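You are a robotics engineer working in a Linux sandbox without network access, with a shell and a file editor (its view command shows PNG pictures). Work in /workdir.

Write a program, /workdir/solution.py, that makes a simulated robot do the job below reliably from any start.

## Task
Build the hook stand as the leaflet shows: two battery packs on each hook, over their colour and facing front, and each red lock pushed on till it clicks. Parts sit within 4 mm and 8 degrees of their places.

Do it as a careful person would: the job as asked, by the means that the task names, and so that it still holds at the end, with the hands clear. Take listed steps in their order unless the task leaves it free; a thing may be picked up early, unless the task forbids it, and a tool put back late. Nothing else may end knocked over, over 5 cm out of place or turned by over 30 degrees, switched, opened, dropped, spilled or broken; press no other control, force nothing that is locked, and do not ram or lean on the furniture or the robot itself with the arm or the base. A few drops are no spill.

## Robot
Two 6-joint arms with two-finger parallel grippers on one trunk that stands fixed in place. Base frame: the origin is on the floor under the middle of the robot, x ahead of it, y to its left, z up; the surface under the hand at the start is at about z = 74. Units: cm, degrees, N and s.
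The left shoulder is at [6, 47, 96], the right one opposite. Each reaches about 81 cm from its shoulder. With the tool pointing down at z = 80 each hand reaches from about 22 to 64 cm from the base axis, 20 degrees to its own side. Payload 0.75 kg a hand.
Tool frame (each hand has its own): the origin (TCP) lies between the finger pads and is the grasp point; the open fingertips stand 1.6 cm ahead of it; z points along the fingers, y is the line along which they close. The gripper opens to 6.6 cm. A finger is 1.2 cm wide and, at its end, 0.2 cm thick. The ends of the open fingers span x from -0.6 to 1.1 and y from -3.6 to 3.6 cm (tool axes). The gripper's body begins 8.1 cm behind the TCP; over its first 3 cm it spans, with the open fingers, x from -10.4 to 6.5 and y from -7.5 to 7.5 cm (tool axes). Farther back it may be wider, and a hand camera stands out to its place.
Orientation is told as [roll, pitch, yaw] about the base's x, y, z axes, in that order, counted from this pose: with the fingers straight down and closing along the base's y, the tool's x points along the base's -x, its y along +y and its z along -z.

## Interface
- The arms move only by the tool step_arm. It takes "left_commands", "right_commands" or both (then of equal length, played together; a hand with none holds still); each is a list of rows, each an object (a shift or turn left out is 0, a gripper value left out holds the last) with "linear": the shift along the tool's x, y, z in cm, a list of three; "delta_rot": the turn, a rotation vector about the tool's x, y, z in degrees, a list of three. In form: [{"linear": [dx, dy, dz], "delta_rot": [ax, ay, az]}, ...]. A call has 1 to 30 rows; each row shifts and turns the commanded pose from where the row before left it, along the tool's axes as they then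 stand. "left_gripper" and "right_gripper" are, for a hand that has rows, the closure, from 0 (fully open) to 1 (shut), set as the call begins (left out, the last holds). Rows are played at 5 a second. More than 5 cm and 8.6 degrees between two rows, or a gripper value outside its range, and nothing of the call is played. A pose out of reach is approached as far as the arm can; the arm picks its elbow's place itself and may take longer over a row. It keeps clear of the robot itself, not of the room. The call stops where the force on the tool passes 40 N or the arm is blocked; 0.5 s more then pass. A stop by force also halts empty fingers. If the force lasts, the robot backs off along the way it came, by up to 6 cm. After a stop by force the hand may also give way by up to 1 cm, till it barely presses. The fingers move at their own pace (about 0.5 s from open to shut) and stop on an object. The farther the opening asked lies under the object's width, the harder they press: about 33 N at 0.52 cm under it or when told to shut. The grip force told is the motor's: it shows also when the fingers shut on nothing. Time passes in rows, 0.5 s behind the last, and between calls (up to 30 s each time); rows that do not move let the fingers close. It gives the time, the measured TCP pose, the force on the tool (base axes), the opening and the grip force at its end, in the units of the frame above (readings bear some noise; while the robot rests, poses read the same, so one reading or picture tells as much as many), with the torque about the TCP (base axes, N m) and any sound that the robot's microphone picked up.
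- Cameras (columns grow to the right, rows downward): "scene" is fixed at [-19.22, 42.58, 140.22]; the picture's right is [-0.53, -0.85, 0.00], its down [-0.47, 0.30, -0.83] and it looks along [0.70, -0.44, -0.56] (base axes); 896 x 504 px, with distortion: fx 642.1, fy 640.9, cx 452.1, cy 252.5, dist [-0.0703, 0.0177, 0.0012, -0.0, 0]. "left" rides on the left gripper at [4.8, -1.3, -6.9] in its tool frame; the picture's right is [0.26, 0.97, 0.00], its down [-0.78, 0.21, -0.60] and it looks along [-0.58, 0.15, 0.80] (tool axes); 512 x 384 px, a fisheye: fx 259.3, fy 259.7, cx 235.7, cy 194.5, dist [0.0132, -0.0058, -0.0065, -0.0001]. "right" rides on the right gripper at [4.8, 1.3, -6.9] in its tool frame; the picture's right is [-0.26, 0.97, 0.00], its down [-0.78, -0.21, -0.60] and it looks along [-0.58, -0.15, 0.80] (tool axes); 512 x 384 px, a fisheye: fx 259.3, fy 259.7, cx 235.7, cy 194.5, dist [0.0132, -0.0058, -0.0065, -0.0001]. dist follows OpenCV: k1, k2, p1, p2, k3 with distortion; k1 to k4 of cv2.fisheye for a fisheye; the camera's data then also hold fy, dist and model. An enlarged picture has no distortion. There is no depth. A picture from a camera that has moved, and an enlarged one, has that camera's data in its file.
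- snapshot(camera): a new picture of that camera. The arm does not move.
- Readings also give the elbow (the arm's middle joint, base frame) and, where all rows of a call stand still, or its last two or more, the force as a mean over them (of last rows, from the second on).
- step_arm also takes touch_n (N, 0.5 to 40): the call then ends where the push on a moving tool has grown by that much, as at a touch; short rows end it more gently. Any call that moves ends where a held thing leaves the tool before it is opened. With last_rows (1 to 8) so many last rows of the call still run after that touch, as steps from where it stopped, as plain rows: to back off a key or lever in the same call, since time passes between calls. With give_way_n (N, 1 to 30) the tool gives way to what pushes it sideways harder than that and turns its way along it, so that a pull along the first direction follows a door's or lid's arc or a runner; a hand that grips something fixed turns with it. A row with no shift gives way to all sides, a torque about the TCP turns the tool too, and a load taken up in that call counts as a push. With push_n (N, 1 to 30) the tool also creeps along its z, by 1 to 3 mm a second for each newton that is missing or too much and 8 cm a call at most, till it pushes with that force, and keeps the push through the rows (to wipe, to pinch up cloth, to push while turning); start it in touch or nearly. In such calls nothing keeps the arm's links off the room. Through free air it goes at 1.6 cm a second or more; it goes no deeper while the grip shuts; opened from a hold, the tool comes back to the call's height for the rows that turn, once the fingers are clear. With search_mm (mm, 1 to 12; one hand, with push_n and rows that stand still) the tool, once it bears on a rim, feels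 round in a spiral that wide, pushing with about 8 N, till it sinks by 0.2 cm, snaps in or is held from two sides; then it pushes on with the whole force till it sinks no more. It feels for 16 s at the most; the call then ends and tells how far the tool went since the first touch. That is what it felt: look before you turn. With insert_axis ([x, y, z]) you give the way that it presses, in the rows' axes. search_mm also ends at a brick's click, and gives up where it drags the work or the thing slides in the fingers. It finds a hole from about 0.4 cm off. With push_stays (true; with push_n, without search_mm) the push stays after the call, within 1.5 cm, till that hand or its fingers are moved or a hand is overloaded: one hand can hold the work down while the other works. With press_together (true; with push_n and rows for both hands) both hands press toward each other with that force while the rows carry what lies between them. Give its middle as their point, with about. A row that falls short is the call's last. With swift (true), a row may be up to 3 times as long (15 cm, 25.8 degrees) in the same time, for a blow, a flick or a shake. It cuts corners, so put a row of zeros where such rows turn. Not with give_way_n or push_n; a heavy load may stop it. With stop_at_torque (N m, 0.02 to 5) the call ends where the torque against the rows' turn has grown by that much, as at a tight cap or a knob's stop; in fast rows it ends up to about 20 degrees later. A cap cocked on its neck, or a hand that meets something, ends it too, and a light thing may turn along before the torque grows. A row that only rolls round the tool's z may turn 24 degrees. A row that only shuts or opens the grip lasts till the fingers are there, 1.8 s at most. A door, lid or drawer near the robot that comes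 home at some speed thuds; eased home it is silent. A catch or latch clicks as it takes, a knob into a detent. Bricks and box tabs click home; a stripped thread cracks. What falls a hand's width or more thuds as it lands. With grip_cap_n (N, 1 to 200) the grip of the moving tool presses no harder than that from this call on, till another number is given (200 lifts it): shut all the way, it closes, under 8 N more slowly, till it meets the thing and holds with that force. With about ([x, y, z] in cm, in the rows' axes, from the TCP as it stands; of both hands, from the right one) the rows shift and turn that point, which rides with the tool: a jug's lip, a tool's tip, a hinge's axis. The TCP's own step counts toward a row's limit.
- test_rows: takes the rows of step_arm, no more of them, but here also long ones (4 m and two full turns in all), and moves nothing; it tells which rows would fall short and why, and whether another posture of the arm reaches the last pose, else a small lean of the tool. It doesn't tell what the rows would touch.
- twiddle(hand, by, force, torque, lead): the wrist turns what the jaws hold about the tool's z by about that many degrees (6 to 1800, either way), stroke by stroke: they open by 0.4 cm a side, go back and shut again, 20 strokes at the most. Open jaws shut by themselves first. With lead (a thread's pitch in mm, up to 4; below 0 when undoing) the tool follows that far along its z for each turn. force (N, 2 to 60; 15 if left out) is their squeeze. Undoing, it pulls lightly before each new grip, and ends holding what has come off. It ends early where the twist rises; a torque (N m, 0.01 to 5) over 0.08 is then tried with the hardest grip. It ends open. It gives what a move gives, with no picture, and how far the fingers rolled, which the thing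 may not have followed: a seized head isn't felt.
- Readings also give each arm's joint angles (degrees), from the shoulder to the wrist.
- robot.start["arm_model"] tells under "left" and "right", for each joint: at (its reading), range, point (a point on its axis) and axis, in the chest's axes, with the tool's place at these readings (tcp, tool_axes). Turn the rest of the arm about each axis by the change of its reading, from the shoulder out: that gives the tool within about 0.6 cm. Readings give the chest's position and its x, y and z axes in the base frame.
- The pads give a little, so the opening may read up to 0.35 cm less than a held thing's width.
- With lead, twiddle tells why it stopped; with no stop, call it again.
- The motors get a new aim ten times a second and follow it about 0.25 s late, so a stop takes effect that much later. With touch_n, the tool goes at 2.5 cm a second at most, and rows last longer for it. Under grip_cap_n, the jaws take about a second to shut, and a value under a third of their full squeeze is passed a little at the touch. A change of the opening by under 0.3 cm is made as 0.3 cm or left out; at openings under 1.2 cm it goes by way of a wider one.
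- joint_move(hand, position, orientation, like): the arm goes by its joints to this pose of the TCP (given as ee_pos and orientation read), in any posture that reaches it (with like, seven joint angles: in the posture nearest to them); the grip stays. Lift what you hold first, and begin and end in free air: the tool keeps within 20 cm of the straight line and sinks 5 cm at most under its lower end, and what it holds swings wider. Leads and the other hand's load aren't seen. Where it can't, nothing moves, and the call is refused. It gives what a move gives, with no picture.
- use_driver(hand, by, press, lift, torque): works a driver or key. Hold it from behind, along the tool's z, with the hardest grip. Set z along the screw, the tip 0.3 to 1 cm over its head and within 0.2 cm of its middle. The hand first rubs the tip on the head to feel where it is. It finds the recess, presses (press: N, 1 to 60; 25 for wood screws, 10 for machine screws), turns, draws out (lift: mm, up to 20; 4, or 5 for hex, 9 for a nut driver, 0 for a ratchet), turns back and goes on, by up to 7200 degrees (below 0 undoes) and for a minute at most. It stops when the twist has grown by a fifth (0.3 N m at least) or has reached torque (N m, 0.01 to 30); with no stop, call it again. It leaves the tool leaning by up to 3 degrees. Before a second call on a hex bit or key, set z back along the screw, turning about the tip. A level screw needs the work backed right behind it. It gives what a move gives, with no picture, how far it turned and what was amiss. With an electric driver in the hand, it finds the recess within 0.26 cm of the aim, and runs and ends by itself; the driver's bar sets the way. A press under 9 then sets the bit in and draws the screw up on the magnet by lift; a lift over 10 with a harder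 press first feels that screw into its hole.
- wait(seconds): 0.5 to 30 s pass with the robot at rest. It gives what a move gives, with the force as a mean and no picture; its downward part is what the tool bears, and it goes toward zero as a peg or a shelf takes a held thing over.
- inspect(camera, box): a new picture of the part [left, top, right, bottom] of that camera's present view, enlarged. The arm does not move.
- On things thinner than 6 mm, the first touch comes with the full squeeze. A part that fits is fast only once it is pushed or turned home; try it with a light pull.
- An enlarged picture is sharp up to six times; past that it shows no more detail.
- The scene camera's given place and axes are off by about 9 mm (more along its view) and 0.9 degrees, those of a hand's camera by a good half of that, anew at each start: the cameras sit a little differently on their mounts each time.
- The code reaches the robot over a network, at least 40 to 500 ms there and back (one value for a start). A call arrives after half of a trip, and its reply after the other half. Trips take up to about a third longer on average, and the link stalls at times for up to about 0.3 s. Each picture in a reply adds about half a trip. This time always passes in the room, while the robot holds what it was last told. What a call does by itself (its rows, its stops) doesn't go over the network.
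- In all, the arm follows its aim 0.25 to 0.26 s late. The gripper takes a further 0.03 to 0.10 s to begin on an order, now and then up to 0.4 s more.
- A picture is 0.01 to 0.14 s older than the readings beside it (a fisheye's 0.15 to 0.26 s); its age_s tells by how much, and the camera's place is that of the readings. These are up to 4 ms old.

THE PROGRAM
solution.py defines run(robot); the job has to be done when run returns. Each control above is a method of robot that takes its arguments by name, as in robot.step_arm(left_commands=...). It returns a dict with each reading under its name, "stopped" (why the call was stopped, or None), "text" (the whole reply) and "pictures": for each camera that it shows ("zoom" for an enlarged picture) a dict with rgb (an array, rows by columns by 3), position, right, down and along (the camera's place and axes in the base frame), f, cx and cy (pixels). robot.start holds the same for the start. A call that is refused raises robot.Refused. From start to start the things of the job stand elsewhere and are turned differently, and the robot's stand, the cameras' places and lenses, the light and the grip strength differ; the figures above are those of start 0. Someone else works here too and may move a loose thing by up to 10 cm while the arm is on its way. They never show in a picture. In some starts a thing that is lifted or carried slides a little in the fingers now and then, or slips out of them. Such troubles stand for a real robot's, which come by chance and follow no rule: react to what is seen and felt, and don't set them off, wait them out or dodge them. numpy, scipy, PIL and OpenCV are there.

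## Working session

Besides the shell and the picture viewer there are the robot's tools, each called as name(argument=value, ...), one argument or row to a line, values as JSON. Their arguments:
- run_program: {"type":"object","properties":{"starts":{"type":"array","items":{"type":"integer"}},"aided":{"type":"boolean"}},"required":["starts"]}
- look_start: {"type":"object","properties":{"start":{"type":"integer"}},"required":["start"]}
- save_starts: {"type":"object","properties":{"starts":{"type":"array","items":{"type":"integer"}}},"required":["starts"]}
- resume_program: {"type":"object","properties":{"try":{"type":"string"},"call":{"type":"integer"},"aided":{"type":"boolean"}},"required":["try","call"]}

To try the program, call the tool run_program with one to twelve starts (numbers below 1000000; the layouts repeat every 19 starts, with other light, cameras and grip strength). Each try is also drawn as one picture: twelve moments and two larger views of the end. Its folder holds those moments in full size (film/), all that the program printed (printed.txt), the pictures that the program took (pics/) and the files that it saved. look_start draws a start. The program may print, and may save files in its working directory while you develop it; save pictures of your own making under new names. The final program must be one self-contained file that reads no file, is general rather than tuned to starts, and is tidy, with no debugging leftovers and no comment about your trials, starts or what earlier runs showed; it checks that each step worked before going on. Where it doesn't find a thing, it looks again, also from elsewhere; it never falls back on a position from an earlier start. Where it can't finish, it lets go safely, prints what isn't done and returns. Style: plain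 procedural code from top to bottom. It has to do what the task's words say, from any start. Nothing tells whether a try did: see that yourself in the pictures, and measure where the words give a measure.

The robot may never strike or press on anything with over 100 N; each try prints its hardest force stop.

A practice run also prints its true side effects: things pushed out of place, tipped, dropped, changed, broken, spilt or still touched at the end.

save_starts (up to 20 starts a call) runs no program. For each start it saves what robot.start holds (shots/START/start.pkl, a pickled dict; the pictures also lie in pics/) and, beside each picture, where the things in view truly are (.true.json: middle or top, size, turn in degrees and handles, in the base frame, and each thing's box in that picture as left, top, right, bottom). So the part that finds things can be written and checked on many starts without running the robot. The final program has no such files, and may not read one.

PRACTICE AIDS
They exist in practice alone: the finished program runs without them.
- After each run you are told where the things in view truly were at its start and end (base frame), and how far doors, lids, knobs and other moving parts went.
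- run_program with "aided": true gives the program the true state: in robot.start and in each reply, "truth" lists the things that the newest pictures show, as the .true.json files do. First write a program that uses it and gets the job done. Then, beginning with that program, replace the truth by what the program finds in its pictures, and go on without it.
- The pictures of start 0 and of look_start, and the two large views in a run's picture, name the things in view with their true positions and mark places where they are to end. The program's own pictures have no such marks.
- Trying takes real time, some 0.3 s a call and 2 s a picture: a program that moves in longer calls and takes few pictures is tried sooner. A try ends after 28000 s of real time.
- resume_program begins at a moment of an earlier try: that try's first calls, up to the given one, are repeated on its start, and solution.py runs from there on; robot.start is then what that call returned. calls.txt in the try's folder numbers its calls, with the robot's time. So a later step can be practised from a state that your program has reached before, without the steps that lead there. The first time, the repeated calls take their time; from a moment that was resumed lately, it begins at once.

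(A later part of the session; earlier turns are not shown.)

```bash
cd /workdir; ls; ls src dev; wc -l src/*.py
```

```text
__pycache__
dev
mont.py
pics
runs
shots
solution.py
src
start0
dev:
arm1.py
ba0.py
ba1.py
ba2.py
ba3.py
cal0.py
e1.py
f_fit_old.py
fing.py
fr.py
g_search_v1.py
geo0.py
kin0.py
lg.py
model0.py
solution_run026.py
src_v1
src_v2
src_v3
src_v4
src_v5
x0.py
x1.py

src:
a_base.py
b_vision.py
c_motion.py
count.txt
crop.py
d_job.py
dbg.py
e_steps.py
errs.py
f_fit.py
fin.sh
g_search.py
h_run.py
mk.sh
mock.py
refine.py
resume.txt
slides.py
view.py
x_a.py
x_b.py
x_c.py
x_d.py
x_e.py
x_f.py
   324 src/a_base.py
   372 src/b_vision.py
   497 src/c_motion.py
     6 src/crop.py
    95 src/d_job.py
   155 src/dbg.py
   315 src/e_steps.py
    28 src/errs.py
   269 src/f_fit.py
   287 src/g_search.py
   140 src/h_run.py
   100 src/mock.py
    49 src/refine.py
    21 src/slides.py
    36 src/view.py
     9 src/x_a.py
    29 src/x_b.py
    23 src/x_c.py
    14 src/x_d.py
    49 src/x_e.py
    40 src/x_f.py
  2858 total
```

```bash
cd /workdir; cp dev/solution_run026.py solution.py; cat src/c_motion.py
```

```text
# ---------------------------------------------------------------- moving

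SAG = np.array([0, 0.16, 0.15, 0.64, 0.28, 0])          # degrees that a joint gives per N m of weight
GIVE = np.array([0.65, 0.16, 0.15, 0.64, 0.28, 0.6])     # degrees of aim that make it press with 1 N m
DEAD_BAND = np.array([0.3, 0.19, 0.19, 0.05, 0.03, 0.3])  # degrees that it trails by friction, plus 0.07 per N m
MOST_LEAD = 6.9                                          # with an aim much farther ahead, a joint counts as blocked


class Setback(Exception):
    """A step did not work; the caller looks at how things stand and goes on from there."""


def joints(w, hand):
    return w['nodes'][hand]['q'] + w['nodes'][hand]['zero']


def held_by(w, hand):
    return next((name for name, node in w['nodes'].items() if node['parent'] == hand and 'shape' in node), None)


def reset_aim(w, hand):
    """Sets the motors' aim, which a stop leaves unknown, to where the arm is."""
    arm = w['nodes'][hand]
    q = arm['q'] - SAG * gravity_torque(hand, arm['q'])
    arm.update(aim=forward(hand, q), push=np.zeros(6), drift=np.zeros(6))
    angles = Rotation.from_matrix(arm['aim'][:3, :3] @ TOOL_DOWN).as_euler('xyz', degrees=True)
    try:
        take_readings(w, w['robot'].joint_move(hand=hand, position=arm['aim'][:3, 3].tolist(),
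                                               orientation=angles.tolist(), like=np.insert(q, 2, 0).tolist()))
    except w['robot'].Refused:
        pass


def send_rows(w, hand, rows, **options):
    """Plays the rows; if the arm stops or falls short, its aim is unknown and is set anew."""
    for k in range(0, len(rows), 30):
        reply = w['robot'].step_arm(**{hand + '_commands': rows[k:k + 30]}, **options)
        take_readings(w, reply)
        trouble = reply['stopped'] or next((key for key in reply if 'out of reach' in key), None)
        if trouble:
            for arm in SIDE:
                reset_aim(w, arm)
            raise Setback('the %s arm stopped: %s' % (hand, trouble))
    return reply


def aim_rows(w, hand, q, pace):
    """Rows that take the motors' aim to the joint readings q, aiming off for weight and friction."""
    arm, weight, rows = w['nodes'][hand], gravity_torque(hand, q), []
    aim = q - SAG * weight - arm['drift'] + arm['push'] * (DEAD_BAND + 0.07 * np.abs(weight))
    for T in blend(arm['aim'], forward(hand, aim), pace, 1.73 * pace):
        d = twist(inv(arm['aim']) @ T)
        rows.append({'linear': d[3:].tolist(), 'delta_rot': d[:3].tolist()})
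        arm['aim'] = T
    return rows


def play(w, hand, path, still=3, free=True, pace=4.8, **options):
    """Leads the arm through these true joint angles; in free air it learns from how far off it ends."""
    arm = w['nodes'][hand]
    rows, at = [], arm['q']
    for q in path - arm['zero']:
        moves = np.abs(q - at) > 0.04
        arm['push'] = np.where(moves, np.sign(q - at), 0.5 * arm['push'])
        at = np.where(moves, q, at)
        rows += aim_rows(w, hand, q, pace)
    reply = send_rows(w, hand, rows + [{}] * still, **options)
    if free:
        arm['drift'] = np.clip(arm['drift'] + 0.5 * (arm['q'] - at), -2, 2)
    return reply


def press(w, hand, T, force):
    """Makes the hand, which something stops at the tool pose T, press on it with this force (base axes)."""
    arm, q = w['nodes'][hand], inverse(hand, T)
    force, motions = np.r_[0, 0, 0, np.array(force, float) @ T[:3, :3]], screws(hand, q)
    lead = GIVE * np.degrees(0.01) * (force @ motions)
    lead /= max(np.abs(lead).max() / MOST_LEAD, 1)
    arm['push'] = np.tanh(3 * solve(motions, unit(force)))
    send_rows(w, hand, aim_rows(w, hand, q - arm['zero'] + lead, 1.2) + [{}] * 3)


def relax(w, hand):
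    press(w, hand, where(w, hand), (0, 0, 0))


def push(w, hand, start, along, forces, farthest, bias=(0, 0, 0)):
    """Presses with each of the forces in turn along a line from the tool pose start, steering the tool back onto it.

    It ends at a snap or so far along the line, and returns the tool's shift.
    """
    moved, steer, snaps = (where(w, hand) - start)[:3, 3], np.array(bias, float), w['snaps']
    for force in forces:
        press(w, hand, pose(moved @ along * along + steer) @ start, force * along)
        moved = (where(w, hand) - start)[:3, 3]
        print('   push', hand[0], force, np.array(DBG['last'].get(hand + '_mean force', 0)), moved, steer)  #D
        steer = np.clip(steer - moved + moved @ along * along, -0.8, 0.8)
        if moved @ along > farthest or w['snaps'] > snaps:
            break
    return moved


def reachable(q, margin=0.0):
    return ((q > LOWEST + margin) & (q < HIGHEST - margin)).all(-1)


def go_straight(w, hand, T, step=2.0, **options):
    path = inverse(hand, blend(where(w, hand), T, step))
    if not reachable(path, -4).all() or np.abs(np.diff(np.vstack([joints(w, hand), path]), axis=0)).max() > 40:
        raise Setback('the %s arm cannot go straight there' % hand)
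    return play(w, hand, path, **options)


def settle(w, hand, T, within=0.09, tries=3, **options):
    """Goes straight to the tool pose T and corrects what is left; returns how far off the tool ends."""
    for _ in range(tries):
        go_straight(w, hand, T, **options)
        off = twist(inv(T) @ where(w, hand))
        if norm(off[3:]) < within and norm(off[:3]) < 5 * within:
            break
    return norm(off[3:])


def set_grip(w, hand, opening, force=200):
    w['nodes'][hand]['shut'] = opening == 0
    closure = float(np.clip(1 - opening / FULL_OPENING, 0, 1))
    rows = [{}] * (3 if force == 200 else 7)
    return send_rows(w, hand, rows, **{hand + '_gripper': closure, 'grip_cap_n': force})


def hand_points(hand, width):
    """Sample points of a gripper in its tool frame, and the room that each should keep."""
    points = np.vstack([carry(T, shape['points']) for _, shape, T in gripper_bodies(hand, np.eye(4), width)])
    return points, np.interp(points[:, 2], (-8, -3, 1.6), (0.6, 0.3, 0))


def arm_room(hand, q, points, margin, scene):
    """The clearance of the hand (given by its points) and the forearm in each of the postures q."""
    _, elbow, tool = arm_frames(hand, q)
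    return np.minimum(clearance(scene, carry(tool, points), margin), clearance(scene, carry(elbow, LINK['points']), 0.8))


def obstacles(w, hand, leave_out=(), more=()):
    return scenery(thing_bodies(w, leave_out) + arm_bodies(w, OTHER[hand]) + [('trunk', TRUNK, np.eye(4)), *more])


def joint_line(hand, a, b):
    """Postures from a (left out) to b, spaced for one row each."""
    tools = forward(hand, np.linspace(a, b, 9))
    d = twist(inv(tools[:-1]) @ tools[1:])
    n = int(8 * max(norm(d[:, 3:], axis=1).max() / 3.5, norm(d[:, :3], axis=1).max() / 7)) + 1
    return np.linspace(a, b, n + 1)[1:]


def find_way(w, hand, goal):
    """Postures that lead the arm, and what it holds, to the goal posture without touching anything."""
    load = held_by(w, hand)
    points, margin = hand_points(hand, w['nodes'][hand]['width'])
    if load:
        cargo = carry(w['nodes'][load]['T'], w['nodes'][load]['shape']['points'])
        points, margin = np.vstack([points, cargo]), np.r_[margin, np.zeros(len(cargo))]
    scene = obstacles(w, hand, [load])
    ends = np.array([joints(w, hand), goal])
    end_room, end_places = arm_room(hand, ends, points, margin, scene), forward(hand, ends)[:, :3, 3]

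    def is_clear(a, b):
        q = np.linspace(a, b, 2 * len(joint_line(hand, a, b)) + 1)
        away = norm(forward(hand, q)[:, None, :3, 3] - end_places, axis=2)
        needed = np.minimum((np.minimum(end_room, 1.0) - 0.25 + 0.15 * away).min(1), 1.3)
        return all((arm_room(hand, q[k::4], points, margin, scene) >= needed[k::4]).all() for k in range(min(4, len(q))))

    if is_clear(*ends):
        return joint_line(hand, *ends)
    trees = [[[ends[0]]], [[ends[1]]]]
    for trial in range(900):
        side, size = trial % 2, min(4 + trial * 0.6, 35)
        branch = trees[side][RANDOM.choice([RANDOM.integers(len(trees[side])), -1]) if trial > 50 else 0]
        tool = forward(hand, branch[-1])
        if trial > 50 and tool[2, 3] < BOARD_TOP + 22 and RANDOM.random() < 0.6:
            shift = RANDOM.normal((0, 0, 3), 1.2) if RANDOM.random() < 0.4 else RANDOM.normal((-1, 2 * SIDE[hand], 2), 3)
            q = inverse(hand, pose(shift) @ backed_off(tool, RANDOM.uniform(0, 2)))
        else:
            jump = RANDOM.normal(size=6) * [0.5, 0.5, 0.7, 1, 0.7, 1] - [0, 0.8, 0, 0, 0, 0]
            q = branch[-1] + size * jump + RANDOM.uniform(0, 0.4) * (ends[1 - side] - branch[-1])
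        q = np.clip(q, LOWEST + [5, 5, 17, 8, 10, 8], HIGHEST - [5, 4, 5, 8, 5, 8])
        if is_clear(branch[-1], q):
            trees[side].append(branch + [q])
            for other in [trees[1 - side][0]] + trees[1 - side][1:][-3:]:
                if is_clear(q, other[-1]):
                    stops = (branch + [q] + other[::-1])[::1 - 2 * side]
                    return np.vstack([np.vstack([joint_line(hand, a, b), b]) for a, b in zip(stops, stops[1:])])
    raise Setback('the %s arm finds no free way' % hand)


def travel(w, hand, goal, **options):
    """Moves the arm to a posture or tool pose through free air."""
    q = inverse(hand, goal) if goal.ndim == 2 else goal
    if not reachable(q, -4):
        raise Setback('the %s arm cannot reach there' % hand)
    play(w, hand, find_way(w, hand, q), still=4, **options)


def rest(w, hand):
    if np.abs(joints(w, hand) - REST).max() > 8:
        travel(w, hand, REST)


# ---------------------------------------------------------------- choosing grasps

DOWN = pose(turn=(0, 180, 0))
BACK_OFF = 4.5
PASS_COST = 5.0


def pinches(points, turns, depth, width, cost):
    """Grasps (tool poses in the part's frame) that pinch each point, in each turn, so deep behind the fingertips."""
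    turns = np.reshape(turns, (-1, 4, 4))
    return [{'tool': pose(point) @ turn @ roll @ pose((0.08 * depth - 0.35, 0, depth - 1.6)), 'point': np.array(point, float),
             'width': width, 'depth': depth, 'cost': cost(point)}
            for point in points for turn in turns for roll in spin('z', (0, 180))]


def grasps_for(kind):
    """Ways to hold a part; the cost says how unfit a way is for putting the part in its place."""
    around = np.arange(0, 360, 15)
    sideways = spin('x', np.arange(-75, 76, 15)) @ spin('z', 90) @ DOWN
    if kind == 'bar':
        level = spin('z', around) @ spin('x', 90) @ spin('y', -90) @ DOWN
        return (pinches([(0, y, 1.35) for y in (0, 7.4, -7.4)], sideways, 0.3, 1.0, lambda p: 0.2 * abs(p[1]))
                + pinches([(0, y, 1.55) for y in (0, 7.4, -7.4)], level, 0.35, 3.1, lambda p: 0.2 * abs(p[1])))
    if kind == 'pack':
        edges = [(0, 0, z) for z in (3.4, 1.7, 0, -1.7, -3.4)]
        return (pinches(edges, spin('y', around) @ DOWN, 0.6, 5.6, lambda p: 0.15 * (3.4 - p[2]))
                + pinches([(0, y, 2.8) for y in (1.8, -1.8)], sideways, 0.3, 0.26, lambda p: 2))
    round_about = spin('x', np.arange(0, 360, 22.5))[:, None] @ spin('y', np.arange(-72, 73, 12)) @ DOWN
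    if kind == 'hook':
        along = carry(PEG, box((-2.6, -4.2, -5.8, -7.4), 0, 0))
        return pinches(along, round_about, 0.7, 0.4, lambda p: 0.6 * (-2.6 - p[0]))
    ends = spin('x', np.arange(0, 360, 22.5)) @ spin('z', 90) @ DOWN
    return pinches([(-0.1, 0, 0)], round_about, 0.4, 1.8, lambda p: 0) + pinches([(0, 0, 0)], ends, 0.3, 2.0, lambda p: np.inf)


def spares_for(kind):
    """More ways to lift a part that is out of its holder: a bar by its top, a hook by its clip."""
    sideways = spin('x', np.arange(0, 360, 5)) @ spin('z', 90) @ DOWN
    if kind == 'bar':
        return pinches([(0, y, 1.95) for y in (0, 6.5, -6.5, 8.3, -8.3)], sideways, 0.3, 1.0, lambda p: np.inf if p[1] else 1)
    if kind == 'hook':
        return (pinches([(0, 0, -0.9)], spin('y', np.arange(0, 360, 5)) @ DOWN, 0.5, 2.4, lambda p: np.inf)
                + pinches([(0, 0, -0.5)], sideways, 0.4, 1.69, lambda p: np.inf))
    return []


def opening_for(grasp):
    return min(grasp['width'] + 1.7, FULL_OPENING)


def backed_off(tool, distances=BACK_OFF):
    return tool @ pose(np.multiply.outer(distances, (0, 0, -1)))


def tools_of(grasps):
    return np.array([grasp['tool'] for grasp in grasps])


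def rough_room(hand, grasps, T, scene, every):
    """For each grasp on a part at the pose T: the open hand's clearance, judged by every so-manieth of its points."""
    room, widths = np.zeros(len(grasps)), np.array([opening_for(grasp) for grasp in grasps])
    for width in set(widths):
        points, same = hand_points(hand, width)[0][::every], np.nonzero(widths == width)[0]
        for some in np.array_split(same, len(same) // (100 * every) + 1):
            room[some] = clearance(scene, carry(T @ tools_of([grasps[k] for k in some]), points), most=0.5)
    return room


def free_of_part(shape, grasps):
    """Those of the grasps in which the open hand comes up to the part without touching it."""
    scene = scenery([('part', shape, np.eye(4))])
    farther = [dict(grasp, tool=backed_off(grasp['tool'], 2.0)) for grasp in grasps]
    return list(itertools.compress(grasps, np.minimum(*[rough_room('left', g, np.eye(4), scene, 1) for g in (grasps, farther)]) > 0.3))


def make_kind(solids, kind, symmetries):
    return {'name': kind, 'grasps': free_of_part(make_shape(solids), grasps_for(kind)), 'spares': spares_for(kind), 'symmetries': symmetries}


def makeshifts(kind, points, T, scene, count=24000):
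    """Grasps for a part that lies awkwardly at T: shallow ones, and askew ones in which it lines up as the pads shut."""
    up = T[2, :3]
    grasps = RANDOM.choice([grasp for grasp in kind['grasps'] + kind['spares'] if grasp['tool'][:3, 2] @ up < 0.1], count)
    point, depth, width = (np.array([grasp[key] for grasp in grasps]) for key in ('point', 'depth', 'width'))
    short = (depth - 0.3) * RANDOM.uniform(-1, 1, count).clip(0)
    swivel, slant = RANDOM.normal(size=(2, count)) * np.where(width > 5, 7, [[25], [15]])
    closing = tools_of(grasps)[:, :3, 1]
    aligned = pose(point, closing * RANDOM.uniform(-7, 7, (count, 1))) @ pose(-point) @ backed_off(tools_of(grasps), short)
    askew = pose(point, np.outer(swivel, up)) @ pose(turn=unit(np.cross(closing, up)) * slant[:, None]) @ pose(-point)
    jam = -clearance(scene, carry(T @ askew, points[::len(points) // 50]), most=0.0)
    risks = 1 + 8 * short + ((swivel / 1.7) ** 2 + slant ** 2) / np.where(width > 5, 7, 15) ** 2 + (jam / 0.35) ** 2
    return [dict(grasps[k], tool=askew[k] @ aligned[k], aligned=aligned[k], risk=risks[k]) for k in np.nonzero(risks < 10)[0]]


def strain(q):
    """How awkward a posture is; infinite beyond the joints' limits."""
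    beyond = np.maximum([-30, -40, 48, -140, 32, -140] - q, q - [80, 55, 140, 140, 92, 140]).clip(0) / [30, 30, 20, 30, 18, 30]
    return np.where(reachable(q, 1.0), (beyond ** 2).sum(-1), np.inf)


def postures(hand, tools, way):
    """For tool poses in the part's frame: the postures along the part's way, and backing off from its end."""
    tools = tools[..., None, :, :]
    return inverse(hand, np.concatenate([way @ tools, backed_off(way[-1] @ tools, np.array([2, BACK_OFF]))], -3))


def reach_cost(hand, tools, way):
    q, camera_up = postures(hand, tools, way), (way[-1] @ tools)[..., 2, :3] @ [-0.58, 0, 0.8]
    return np.where(np.ptp(q, axis=-2).max(-1) < 50, strain(q).max(-1), np.inf) + 1.5 * (camera_up + 1)


def fitting_cost(hand, kind, grasps, way):
    """How unfit each grasp is for the fine work at the end of the way: more so far out, or with one finger below.

    A lock has to be pushed, for which the arm is too weak far to the side of its shoulder.
    """
    last = way[-1] @ tools_of(grasps)
    reach = last[:, :2, 3] - SHOULDER[:2] * [1, SIDE[hand]]
    stretch = (norm(reach, axis=1) - 67).clip(0) / 6
    lever = (np.abs(reach[:, 1]) - 45).clip(0, 10) / 1.6 * (kind['name'] == 'lock')
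    return np.array([grasp['cost'] for grasp in grasps]) + 0.6 * last[:, 2, 1] ** 2 + stretch ** 2 + lever ** 2


def room_cost(hand, grasp, way, scene):
    """Grows as the open hand's clearance along the way shrinks; infinite if it would touch something."""
    q = postures(hand, grasp['tool'], way)
    points, margin = hand_points(hand, opening_for(grasp))
    if carry(forward(hand, q[len(way) - 1]), points)[:, 2].min() < BOARD_TOP - 1.5:
        return np.inf
    room = arm_room(hand, q, points, margin, scene).min()
    if room < 0.03 and (room < -0.3 or arm_room(hand, q, points, margin / 2, scene).min() < 0.03):
        return np.inf
    return max(0.7 - room, 0) * 3 + max(-room, 0) * 15


def turned(grasp, symmetry):
    """The same hold on the part after the part's frame is renamed by one of its symmetries."""
    return dict(grasp, tool=symmetry @ grasp['tool'], point=symmetry[:3, :3] @ grasp['point'] + symmetry[:3, 3],
                symmetry=symmetry)


def workable(hand, grasps, way, scene, most, extra=0.0):
    """Up to so many (cost, grasp) pairs with which the hand can take the part along the way, cheapest first."""
    costs = reach_cost(hand, tools_of(grasps), way) + extra
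    order, found = np.argsort(costs)[:np.isfinite(costs).sum()], []
    for k in order[rough_room(hand, [grasps[k] for k in order], way[-1], scene, 4) > 0][:1500]:
        cost = costs[k] + room_cost(hand, grasps[k], way, scene)
        if np.isfinite(cost):
            found.append((cost, grasps[k]))
            if len(found) == most:
                break
    return sorted(found, key=lambda pair: pair[0])


def passing_costs(giver, grasp, grasps):
    """For each of the grasps: how tight it is for the other hand to take it while the giver holds the part."""
    tools = tools_of(grasps)
    apart = np.degrees(np.arccos(np.clip(tools[:, :3, 2] @ grasp['tool'][:3, 2], -1, 1)))
    room = np.where(apart > 55, 2.0, 0)
    scene = scenery([body for width in (grasp['width'], opening_for(grasp)) for body in gripper_bodies(giver, grasp['tool'], width)])
    for width in {g['width'] for g in grasps}:
        same = np.nonzero((room > 0) & [g['width'] == width for g in grasps])[0]
        for opening in (opening_for({'width': width}), width):
            points, margin = hand_points(OTHER[giver], opening)
            for k in range(0, len(same), 100):
                some = same[k:k + 100]
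                room[some] = np.minimum(room[some], clearance(scene, carry(tools[some], points), 1.5 * margin))
    tight = 1.5 / room.clip(0.28, 1.5) - 1 + 25 * (0.28 - room).clip(0)
    return np.where(room > 0.12, tight + (np.maximum(90 - apart, 0) / 30) ** 2, np.inf)


def showing_place(w, name, holds, scene):
    """The cost and the part's pose, low over the board, where it can be in one (hand, grasp) hold or two at once."""
    turns = pose(turn=Rotation.random(1500, 0).as_rotvec(degrees=True))
    middle = np.mean([grasp['point'] for _, grasp in holds], axis=0)
    places = box((-23, -19, -15), (-12, 0, 12), (9, 16, 25))
    parts = (pose(carry(where(w, 'kit'), places))[:, None] @ turns @ pose(-middle)).reshape(-1, 4, 4)
    costs = np.repeat(0.07 * places[:, 2] - 0.08 * (places[:, 0] + 15), len(turns))
    for hand, grasp in holds:
        left = np.isfinite(costs)
        tools = parts[left] @ grasp['tool']
        costs[left] += strain(inverse(hand, tools)) + 0.5 * (tools[:, 2, :3] @ [-0.58, 0, 0.8] + 1)
    best = np.take_along_axis(np.arange(len(costs)).reshape(len(places), -1), np.argsort(costs.reshape(len(places), -1))[:, :12], 1).ravel()
    for k in best[np.argsort(costs[best])[:np.isfinite(costs[best]).sum()]]:
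        room = [clearance(scene, carry(parts[k:k + 1], w['nodes'][name]['shape']['points']), most=3.0)[0] - 1]
        links = []
        for hand, grasp in holds:
            q = postures(hand, grasp['tool'], parts[k:k + 1])
            fine = min(room) > 1.5 and np.isfinite(strain(q)).all() and np.ptp(q, axis=0).max() < 30
            room.append(arm_room(hand, q, *hand_points(hand, opening_for(grasp)), scene).min() if fine else 0)
            links.append(arm_frames(hand, q[0])[1])
        room += [clearance(scenery([('arm', LINK, links[0])]), carry(link, LINK['points'])[None], 5)[0] for link in links[1:]]
        if min(room) > 1.5:
            return costs[k], parts[k]
    return np.inf, None


def lifting_way(w, name):
    return pose(np.outer((3.2, 1.6, 0), (0, 0, 1))) @ where(w, name)


def fixtures(w, leave_out=()):
    return scenery(thing_bodies(w, leave_out) + [('trunk', TRUNK, np.eye(4))])


def grasp_in_place(w, name, way):
    """The hand and the grasp for moving a part along a short way from where it is."""
    kind, way = w['nodes'][name]['kind'], np.concatenate([way, where(w, name)[None], way[-1:]])
    scene = fixtures(w, [name])
    options = [(cost, hand, grasp) for hand in SIDE
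               for cost, grasp in workable(hand, kind['grasps'], way, scene, 40, fitting_cost(hand, kind, kind['grasps'], way))]
    if not options:
        raise Setback('no hand can get at the %s' % name)
    return min(options, key=lambda option: option[0])[1:]


def present_grasp(w, name):
    node = w['nodes'][name]
    return dict(w['nodes'][node['parent']]['grasp'], tool=inv(node['T']))


def first_holds(w, name, daring):
    """For each hand, (cost, grasp) pairs to begin with: the hold that it has, or grasps that lift the resting part."""
    node, scene, way = w['nodes'][name], fixtures(w, [name]), lifting_way(w, name)
    if node['parent'] in SIDE:
        return {node['parent']: [(0, present_grasp(w, name))]}
    if not daring:
        return {hand: workable(hand, node['kind']['grasps'], way, scene, 150) for hand in SIDE}
    grasps = makeshifts(node['kind'], node['shape']['points'], where(w, name), scene)
    options = {hand: workable(hand, grasps, way, scene, 100, np.array([grasp['risk'] for grasp in grasps])) for hand in SIDE}
    return {hand: [(cost, dict(grasp, tool=grasp['aligned'], approach=grasp['tool'])) for cost, grasp in options[hand]
                   if free_of_part(node['shape'], [grasp])] for hand in SIDE}


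def last_holds(hand, kind, way, scene):
    """(cost, grasp) pairs with which the hand can take a part along its way, in any of its symmetric turns."""
    options = {}
    for cost, grasp in workable(hand, kind['grasps'], way, scene, 200, fitting_cost(hand, kind, kind['grasps'], way)):
        for symmetry in kind['symmetries']:
            alike = turned(grasp, inv(symmetry))
            options.setdefault(tuple(alike['tool'].round(1).ravel()), (cost, alike))
    return list(options.values())


def plan(w, name, way, firsts, most_passes=3):
    """The cost of the cheapest chain of holds that takes the part to the end of its way, and that chain.

    A chain is a list of (hand, grasp, pose of the part when that hand takes it); None if there is none.
    """
    kind, scene = w['nodes'][name]['kind'], fixtures(w, [name])
    best = (np.inf, None)
    for hand, options in firsts.items():
        options = [(cost, turned(grasp, s)) for cost, grasp in options for s in kind['symmetries']]
        if options:
            costs, grasps = zip(*options)
            for cost, grasp in workable(hand, grasps, way, scene, 5, costs + fitting_cost(hand, kind, grasps, way))[:1]:
                if cost < best[0]:
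                    best = cost, [(hand, turned(grasp, inv(grasp['symmetry'])), None)]
    chains = [(cost, [(hand, grasp, None)]) for hand, options in firsts.items() for cost, grasp in options]
    lasts = {}
    for passes in range(1, most_passes + 1):
        if best[0] < PASS_COST * passes + 3:
            break
        finished, longer = [], []
        for cost, chain in chains:
            giver, taker = chain[-1][0], OTHER[chain[-1][0]]
            if taker not in lasts:
                lasts[taker] = last_holds(taker, kind, way, scene)
            if lasts[taker]:
                ends, grasps = zip(*lasts[taker])
                total = cost + PASS_COST + np.array(ends) + passing_costs(giver, chain[-1][1], grasps)
                finished += [(total[k], chain, grasps[k]) for k in np.argsort(total)[:3] if np.isfinite(total[k])]
        for cost, chain, grasp in sorted(finished, key=lambda entry: entry[0])[:12]:
            chain = chain + [(OTHER[chain[-1][0]], grasp, None)]
            for k in range(1, len(chain)):
                if cost < best[0]:
                    extra, part = showing_place(w, name, [hold[:2] for hold in chain[k - 1:k + 1]], scene)
                    cost, chain[k] = cost + extra - 1, (*chain[k][:2], part)
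            if cost < best[0]:
                best = cost, chain
        if best[0] < PASS_COST * (passes + 1) + 3 or passes == most_passes:
            break
        for cost, chain in sorted(chains, key=lambda entry: entry[0] + RANDOM.uniform(0, 2))[:6]:
            total = cost + PASS_COST + passing_costs(chain[-1][0], chain[-1][1], kind['grasps'])
            longer += [(total[k], chain + [(OTHER[chain[-1][0]], kind['grasps'][k], None)])
                       for k in np.argsort(total + RANDOM.uniform(0, 2, len(total)))[:15] if np.isfinite(total[k])]
        chains = longer
    return best
```

```bash
cd /workdir; cat src/d_job.py src/h_run.py; cat /tmp/p1.py
```

```text
# ---------------------------------------------------------------- finding the kit

def likeness(picture, material):
    """For each pixel, from 0 to 1: how much it looks like this strong colour."""
    colour, wanted = tint(picture['image'])[..., :2], TINTS[MATERIALS.index(material), :2]
    along = colour @ wanted / (wanted @ wanted)
    across = colour @ (wanted[::-1] * [1, -1]) / (wanted @ wanted) / np.maximum(along, 0.5)
    return (np.clip((along - 0.45) / 0.25, 0, 1) * np.exp(-(across / 0.35) ** 2)).astype(np.float32)


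def find_kit(w, eye):
    """Slides the kit's pattern of coloured things over the table till it matches a picture; True if its outlines fit."""
    picture = take_picture(w, eye)
    marks = [(colour, (-11.2, y, 0.6)) for colour, y in LABELS.items()] + [('red', (-13.5, y, 0.9)) for y in RACK_PLACES]
    marks += [(colour, (x, y, 7)) for x, y, colour in PACK_SLOTS]
    grid = box(np.arange(35, 80), np.arange(-25, 26), np.arange(-15, 16, 5))
    places = pose(grid * [1, 1, 0] + [0, 0, BOARD_TOP], grid * [0, 0, 1])
    blur = picture['f'] * (0.015 if eye == 'scene' else 0.05)
    at = project(picture, carry(inv(where(w, picture['camera'])) @ places, np.array([point for _, point in marks])))
    seen = ((at > 0) & (at < picture['image'].shape[1::-1])).all(2)
    score = 0
    for colour in {colour for colour, _ in marks}:
        near = np.sqrt(cv2.GaussianBlur(likeness(picture, colour), (0, 0), blur)).clip(0, 0.5) * 2
        score = score + (pixels(near, at) * seen)[:, [c == colour for c, _ in marks]].sum(1)
    put(w, 'kit', None, places[score.argmax()], (0.05, 0.05, 2.5, 1.5, 1.5, 0.1))
    result = measure(w, [picture], [body[0] for body in thing_bodies(w)], 0.68)
    return bool(result) and result['support'] >= 0.68


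def start_world(robot):
    w = {'robot': robot, 'nodes': {}, 'P': np.zeros((0, 0)), 'snaps': 0}
    for hand in SIDE:
        add_node(w, hand, (0.7, 0.7, 0.7, 2.2, 2.2, 2.2), parent=None, zero=np.zeros(6))
    take_readings(w, robot.start)
    for eye, lens in robot.start['pictures'].items():
        parent = eye if eye in SIDE else None
        mount = inv(w['nodes'][eye]['tool'] if parent else np.eye(4)) @ camera_reading(lens)
        spread = (0.4, 0.4, 0.4, 0.35, 0.35, 0.7) if parent else (0.7, 0.7, 0.7, 0.6, 0.6, 1.3)
        add_node(w, eye + ' camera', spread, parent=parent, T=mount, lens=lens)
    add_node(w, 'kit', np.zeros(6), parent=None, T=pose((55, 0, BOARD_TOP)), shape=make_shape(kit_solids(), 5))
    add_node(w, 'stand', (0.03, 0.03, 0.5, 0.2, 0.2, 0.02), parent='kit', T=pose((-0.53, 0, 0)), shape=make_shape(stand_solids(), 5))

    def add_part(name, kind, solids, at, spread):
        add_node(w, name, spread, parent='kit', T=pose(at), shape=make_shape(solids), kind=kind)

    bar = make_kind(bar_solids(), 'bar', spin('z', (0, 180)))
    hook = make_kind(hook_solids(), 'hook', spin('z', (0,)))
    pack = make_kind(pack_solids('teal'), 'pack', spin('z', (0,)))
    lock = make_kind(lock_solids(), 'lock', spin('x', np.arange(0, 360, 22.5)))
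    add_part('crossbar', bar, bar_solids(), (-20, 0, 0), (0.1, 1, 0.5, 0.15, 0.4, 0.03))
    for k, y in enumerate(RACK_PLACES):
        add_part('hook %d' % (k + 1), hook, hook_solids(), (3.5, y, 5.53), (0.5, 1.5, 1.5, 0.08, 0.3, 0.08))
        add_part('lock %d' % (k + 1), lock, lock_solids(), (-13.5, y, 0.9), (0.1, 0.5, 3, 0.25, 0.15, 0.03))
    for x, y, colour in PACK_SLOTS:
        name = '%s pack %d' % (colour, 1 + ('%s pack 1' % colour in w['nodes']))
        add_part(name, pack, pack_solids(colour), (x, y, 4.75), (0.3, 1.5, 1.5, 0.1, 0.4, 0.04))
    return w


SURVEY = [((46, 14, 79, 0, 87, 31), 6.6), ((59, 10, 91, -14, 58, 104), 1.5),
          ((42, -4, 107, -6, 42, -140), 4.0), ((25, -1, 98, 0, 82, 25), 6.6)]


def survey(w):
    """Finds the kit, then learns the errors of both arms and of all cameras from a few views of it.

    The crossbar, and any part that these views do not show in its holder, is left to be searched for.
    """
    w['nodes']['crossbar']['lost'] = True
    for hand in SIDE:
        reset_aim(w, hand)
    found = find_kit(w, 'scene')
    for hand in SIDE:
        rest(w, hand)
    found = found or find_kit(w, 'scene')
    for hand, (posture, _) in itertools.product(SIDE, SURVEY):
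        if not found:
            travel(w, hand, np.array(posture, float))
            found = find_kit(w, hand)
            rest(w, hand)
    if not found:
        raise Setback('the kit is nowhere to be seen')
    seen = [observe(w, [take_picture(w, 'scene')])]
    for hand in SIDE:
        for posture, opening in SURVEY:
            travel(w, hand, np.array(posture, float), **{hand + '_gripper': 1 - opening / FULL_OPENING})
            picture = take_picture(w, hand)
            measure(w, [picture], [hand])
            seen.append(observe(w, [picture]))
        rest(w, hand)
    for name, node in w['nodes'].items():
        if 'kind' in node and np.median([support[name] for support in seen if name in support] or 0) < 0.6:
            node['lost'] = True


# ---------------------------------------------------------------- the job

TRIES = 10


def withdraw(w, hand):
    """Draws a hand out of a tight place the way that gives it most room, and takes it to rest or its load to be seen."""
    arm, load = w['nodes'][hand], held_by(w, hand)
    if arm.get('shut') and not load:
        set_grip(w, hand, min(arm['width'] + 1.7, FULL_OPENING))
    T, scene, body = where(w, hand), obstacles(w, hand, [load]), hand_points(hand, arm['width'])
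    if not load and arm_room(hand, joints(w, hand)[None], *body, scene)[0] < 1:
        goals = [backed_off(T), pose((0, 0, 4)) @ T, pose((-4, 0, 0)) @ T, pose((-3, 0, 3)) @ T]
        paths = [inverse(hand, blend(T, goal, 1.0)) for goal in goals]
        rooms = [arm_room(hand, q, *body, scene).mean() if reachable(q, -2).all() else -np.inf for q in paths]
        go_straight(w, hand, goals[np.argmax(rooms)], step=1.0)
    place = showing_place(w, load, [(hand, present_grasp(w, load))], fixtures(w, [load]))[1] if load else None
    if place is None:
        rest(w, hand)
    else:
        travel(w, hand, place @ inv(w['nodes'][load]['T']))


def free_hands(w):
    """Notes what has slipped out of the fingers and takes both hands out of the way."""
    for hand in SIDE:
        load = held_by(w, hand)
        if load and not still_holds(w, hand):
            attach(w, load, 'kit')
            w['nodes'][load].update({'lost': True, 'either way round': True})
    for hand in sorted(SIDE, key=lambda hand: bool(held_by(w, hand))):
        withdraw(w, hand)


def take_stock(w, name):
    """After a setback: makes sure of what the part is to be mounted on, and finds the part itself anew."""
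    free_hands(w)
    bases = [STEPS[name][0]]
    while bases[0] in STEPS:
        bases.insert(0, STEPS[bases[0]][0])
    for base in bases:
        if is_lost(w, base) or (look(w, ['scene'], base) or 1) < 0.6:
            search(w, base)
    search(w, name)


def next_step(w):
    return next((name for name in STEPS if not is_done(w, name)), None)


def do_step(w, name):
    for hand in SIDE:
        if held_by(w, hand) not in (None, name):
            put_down(w, hand)
    for other in STEPS:
        if is_lost(w, other):
            search(w, other)
    node = w['nodes'][name]
    if is_done(w, name):
        return
    node['tamped'] = kind_of(w, name) in ('bar', 'hook') and node['parent'] == STEPS[name][0] and not node.get('tamped')
    if node['tamped']:
        tamp(w, name)
    else:
        mount(w, name)


def review(w):
    """Looks over the finished stand, hook by hook; what is not seen in its place counts as lost."""
    for hook, *packs, lock in (list(STEPS)[k::4] for k in range(1, 5)):
        names = [hook, *packs, lock]
        points = points_of(w, *names)
        hand = 'left' if points[:, 1].mean() > 0 else 'right'
        rest(w, OTHER[hand])
        eyes = ['scene'] + [hand] * aim_camera(w, hand, points, [AHEAD, UP])
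        loosen(w, hook, (0, 0, 0, 0, 0, 0.2))
        for pack in packs:
            loosen(w, pack, (0, 0, 0, 0.15, 0, 0))
        support = observe(w, [take_picture(w, eye, points) for eye in eyes])
        print('review', ' '.join('%s %.2f %.2f;' % (name, support.get(name, -1), distance_from_home(w, name)) for name in names))  #D
        for name in names:
            w['nodes'][name]['lost'] = support.get(name, 1) < 0.5


def build(w):
    """Works through the steps and reviews the result, going back to any step that has come undone."""
    setbacks, doubtful, reviewed = dict.fromkeys([*STEPS, None], 0), None, False
    for _ in range(TRIES * len(STEPS)):
        name = doubtful or next_step(w)
        try:
            if doubtful:
                take_stock(w, doubtful)
                doubtful = None
            elif name:
                reviewed = False
                do_step(w, name)
                checkpoint(w, name)  #D
            elif not reviewed:
                free_hands(w)
                review(w)
                reviewed = True
            else:
                return
        except Setback as setback:
            print('SETBACK', setback, stamp(), [w['nodes'][h]['width'] for h in SIDE]); checkpoint(w, 'setback %s' % name)  #D
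            doubtful = name
            setbacks[name] += 3 if 'nowhere' in str(setback) else 1
            if setbacks[name] >= TRIES:
                raise
    raise Setback('steps keep coming undone')


def clear_hands(w):
    """Sets down whatever the hands hold and takes them to rest."""
    for _ in range(3):
        try:
            free_hands(w)
            for hand in SIDE:
                if held_by(w, hand):
                    put_down(w, hand)
            return
        except Setback as setback:
            print('While clearing the hands: %s.' % setback)


def run(robot):
    robot = Spy(robot)  #D
    w = start_world(robot)
    try:
        survey(w)
        checkpoint(w, 'survey')  #D
        build(w)
    except Setback as setback:
        print('Stopping, since %s.' % setback)
    clear_hands(w)
    undone = [name for name in STEPS if not is_done(w, name)]
    print('Not done: %s.' % ', '.join(undone) if undone else 'The hook stand is built.')
    say(open('log.txt').readlines()[-1], stamp())  #D
import re
def sub(f, old, new, n=1):
    s=open(f).read(); assert s.count(old)>=1, (f, old[:60]); assert n==0 or s.count(old)==n, (f, s.count(old), old[:60]); open(f,'w').write(s.replace(old,new))
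def func(f, name, new):
    s=open(f).read(); m=re.search(r'^def %s\(.*?(?=^\S|\Z)'%name, s[s.index('def %s('%name):].replace('def %s('%name,'def %s('%name,1), re.S|re.M) if False else None
    i=s.index('def %s('%name); m=re.search(r'\n\n\n(?=\S)', s[i:]); j=i+m.start()+1 if m else len(s)
    open(f,'w').write(s[:i]+new.strip('\n')+'\n'+s[j:] if new else s[:i]+s[j+2:])
```

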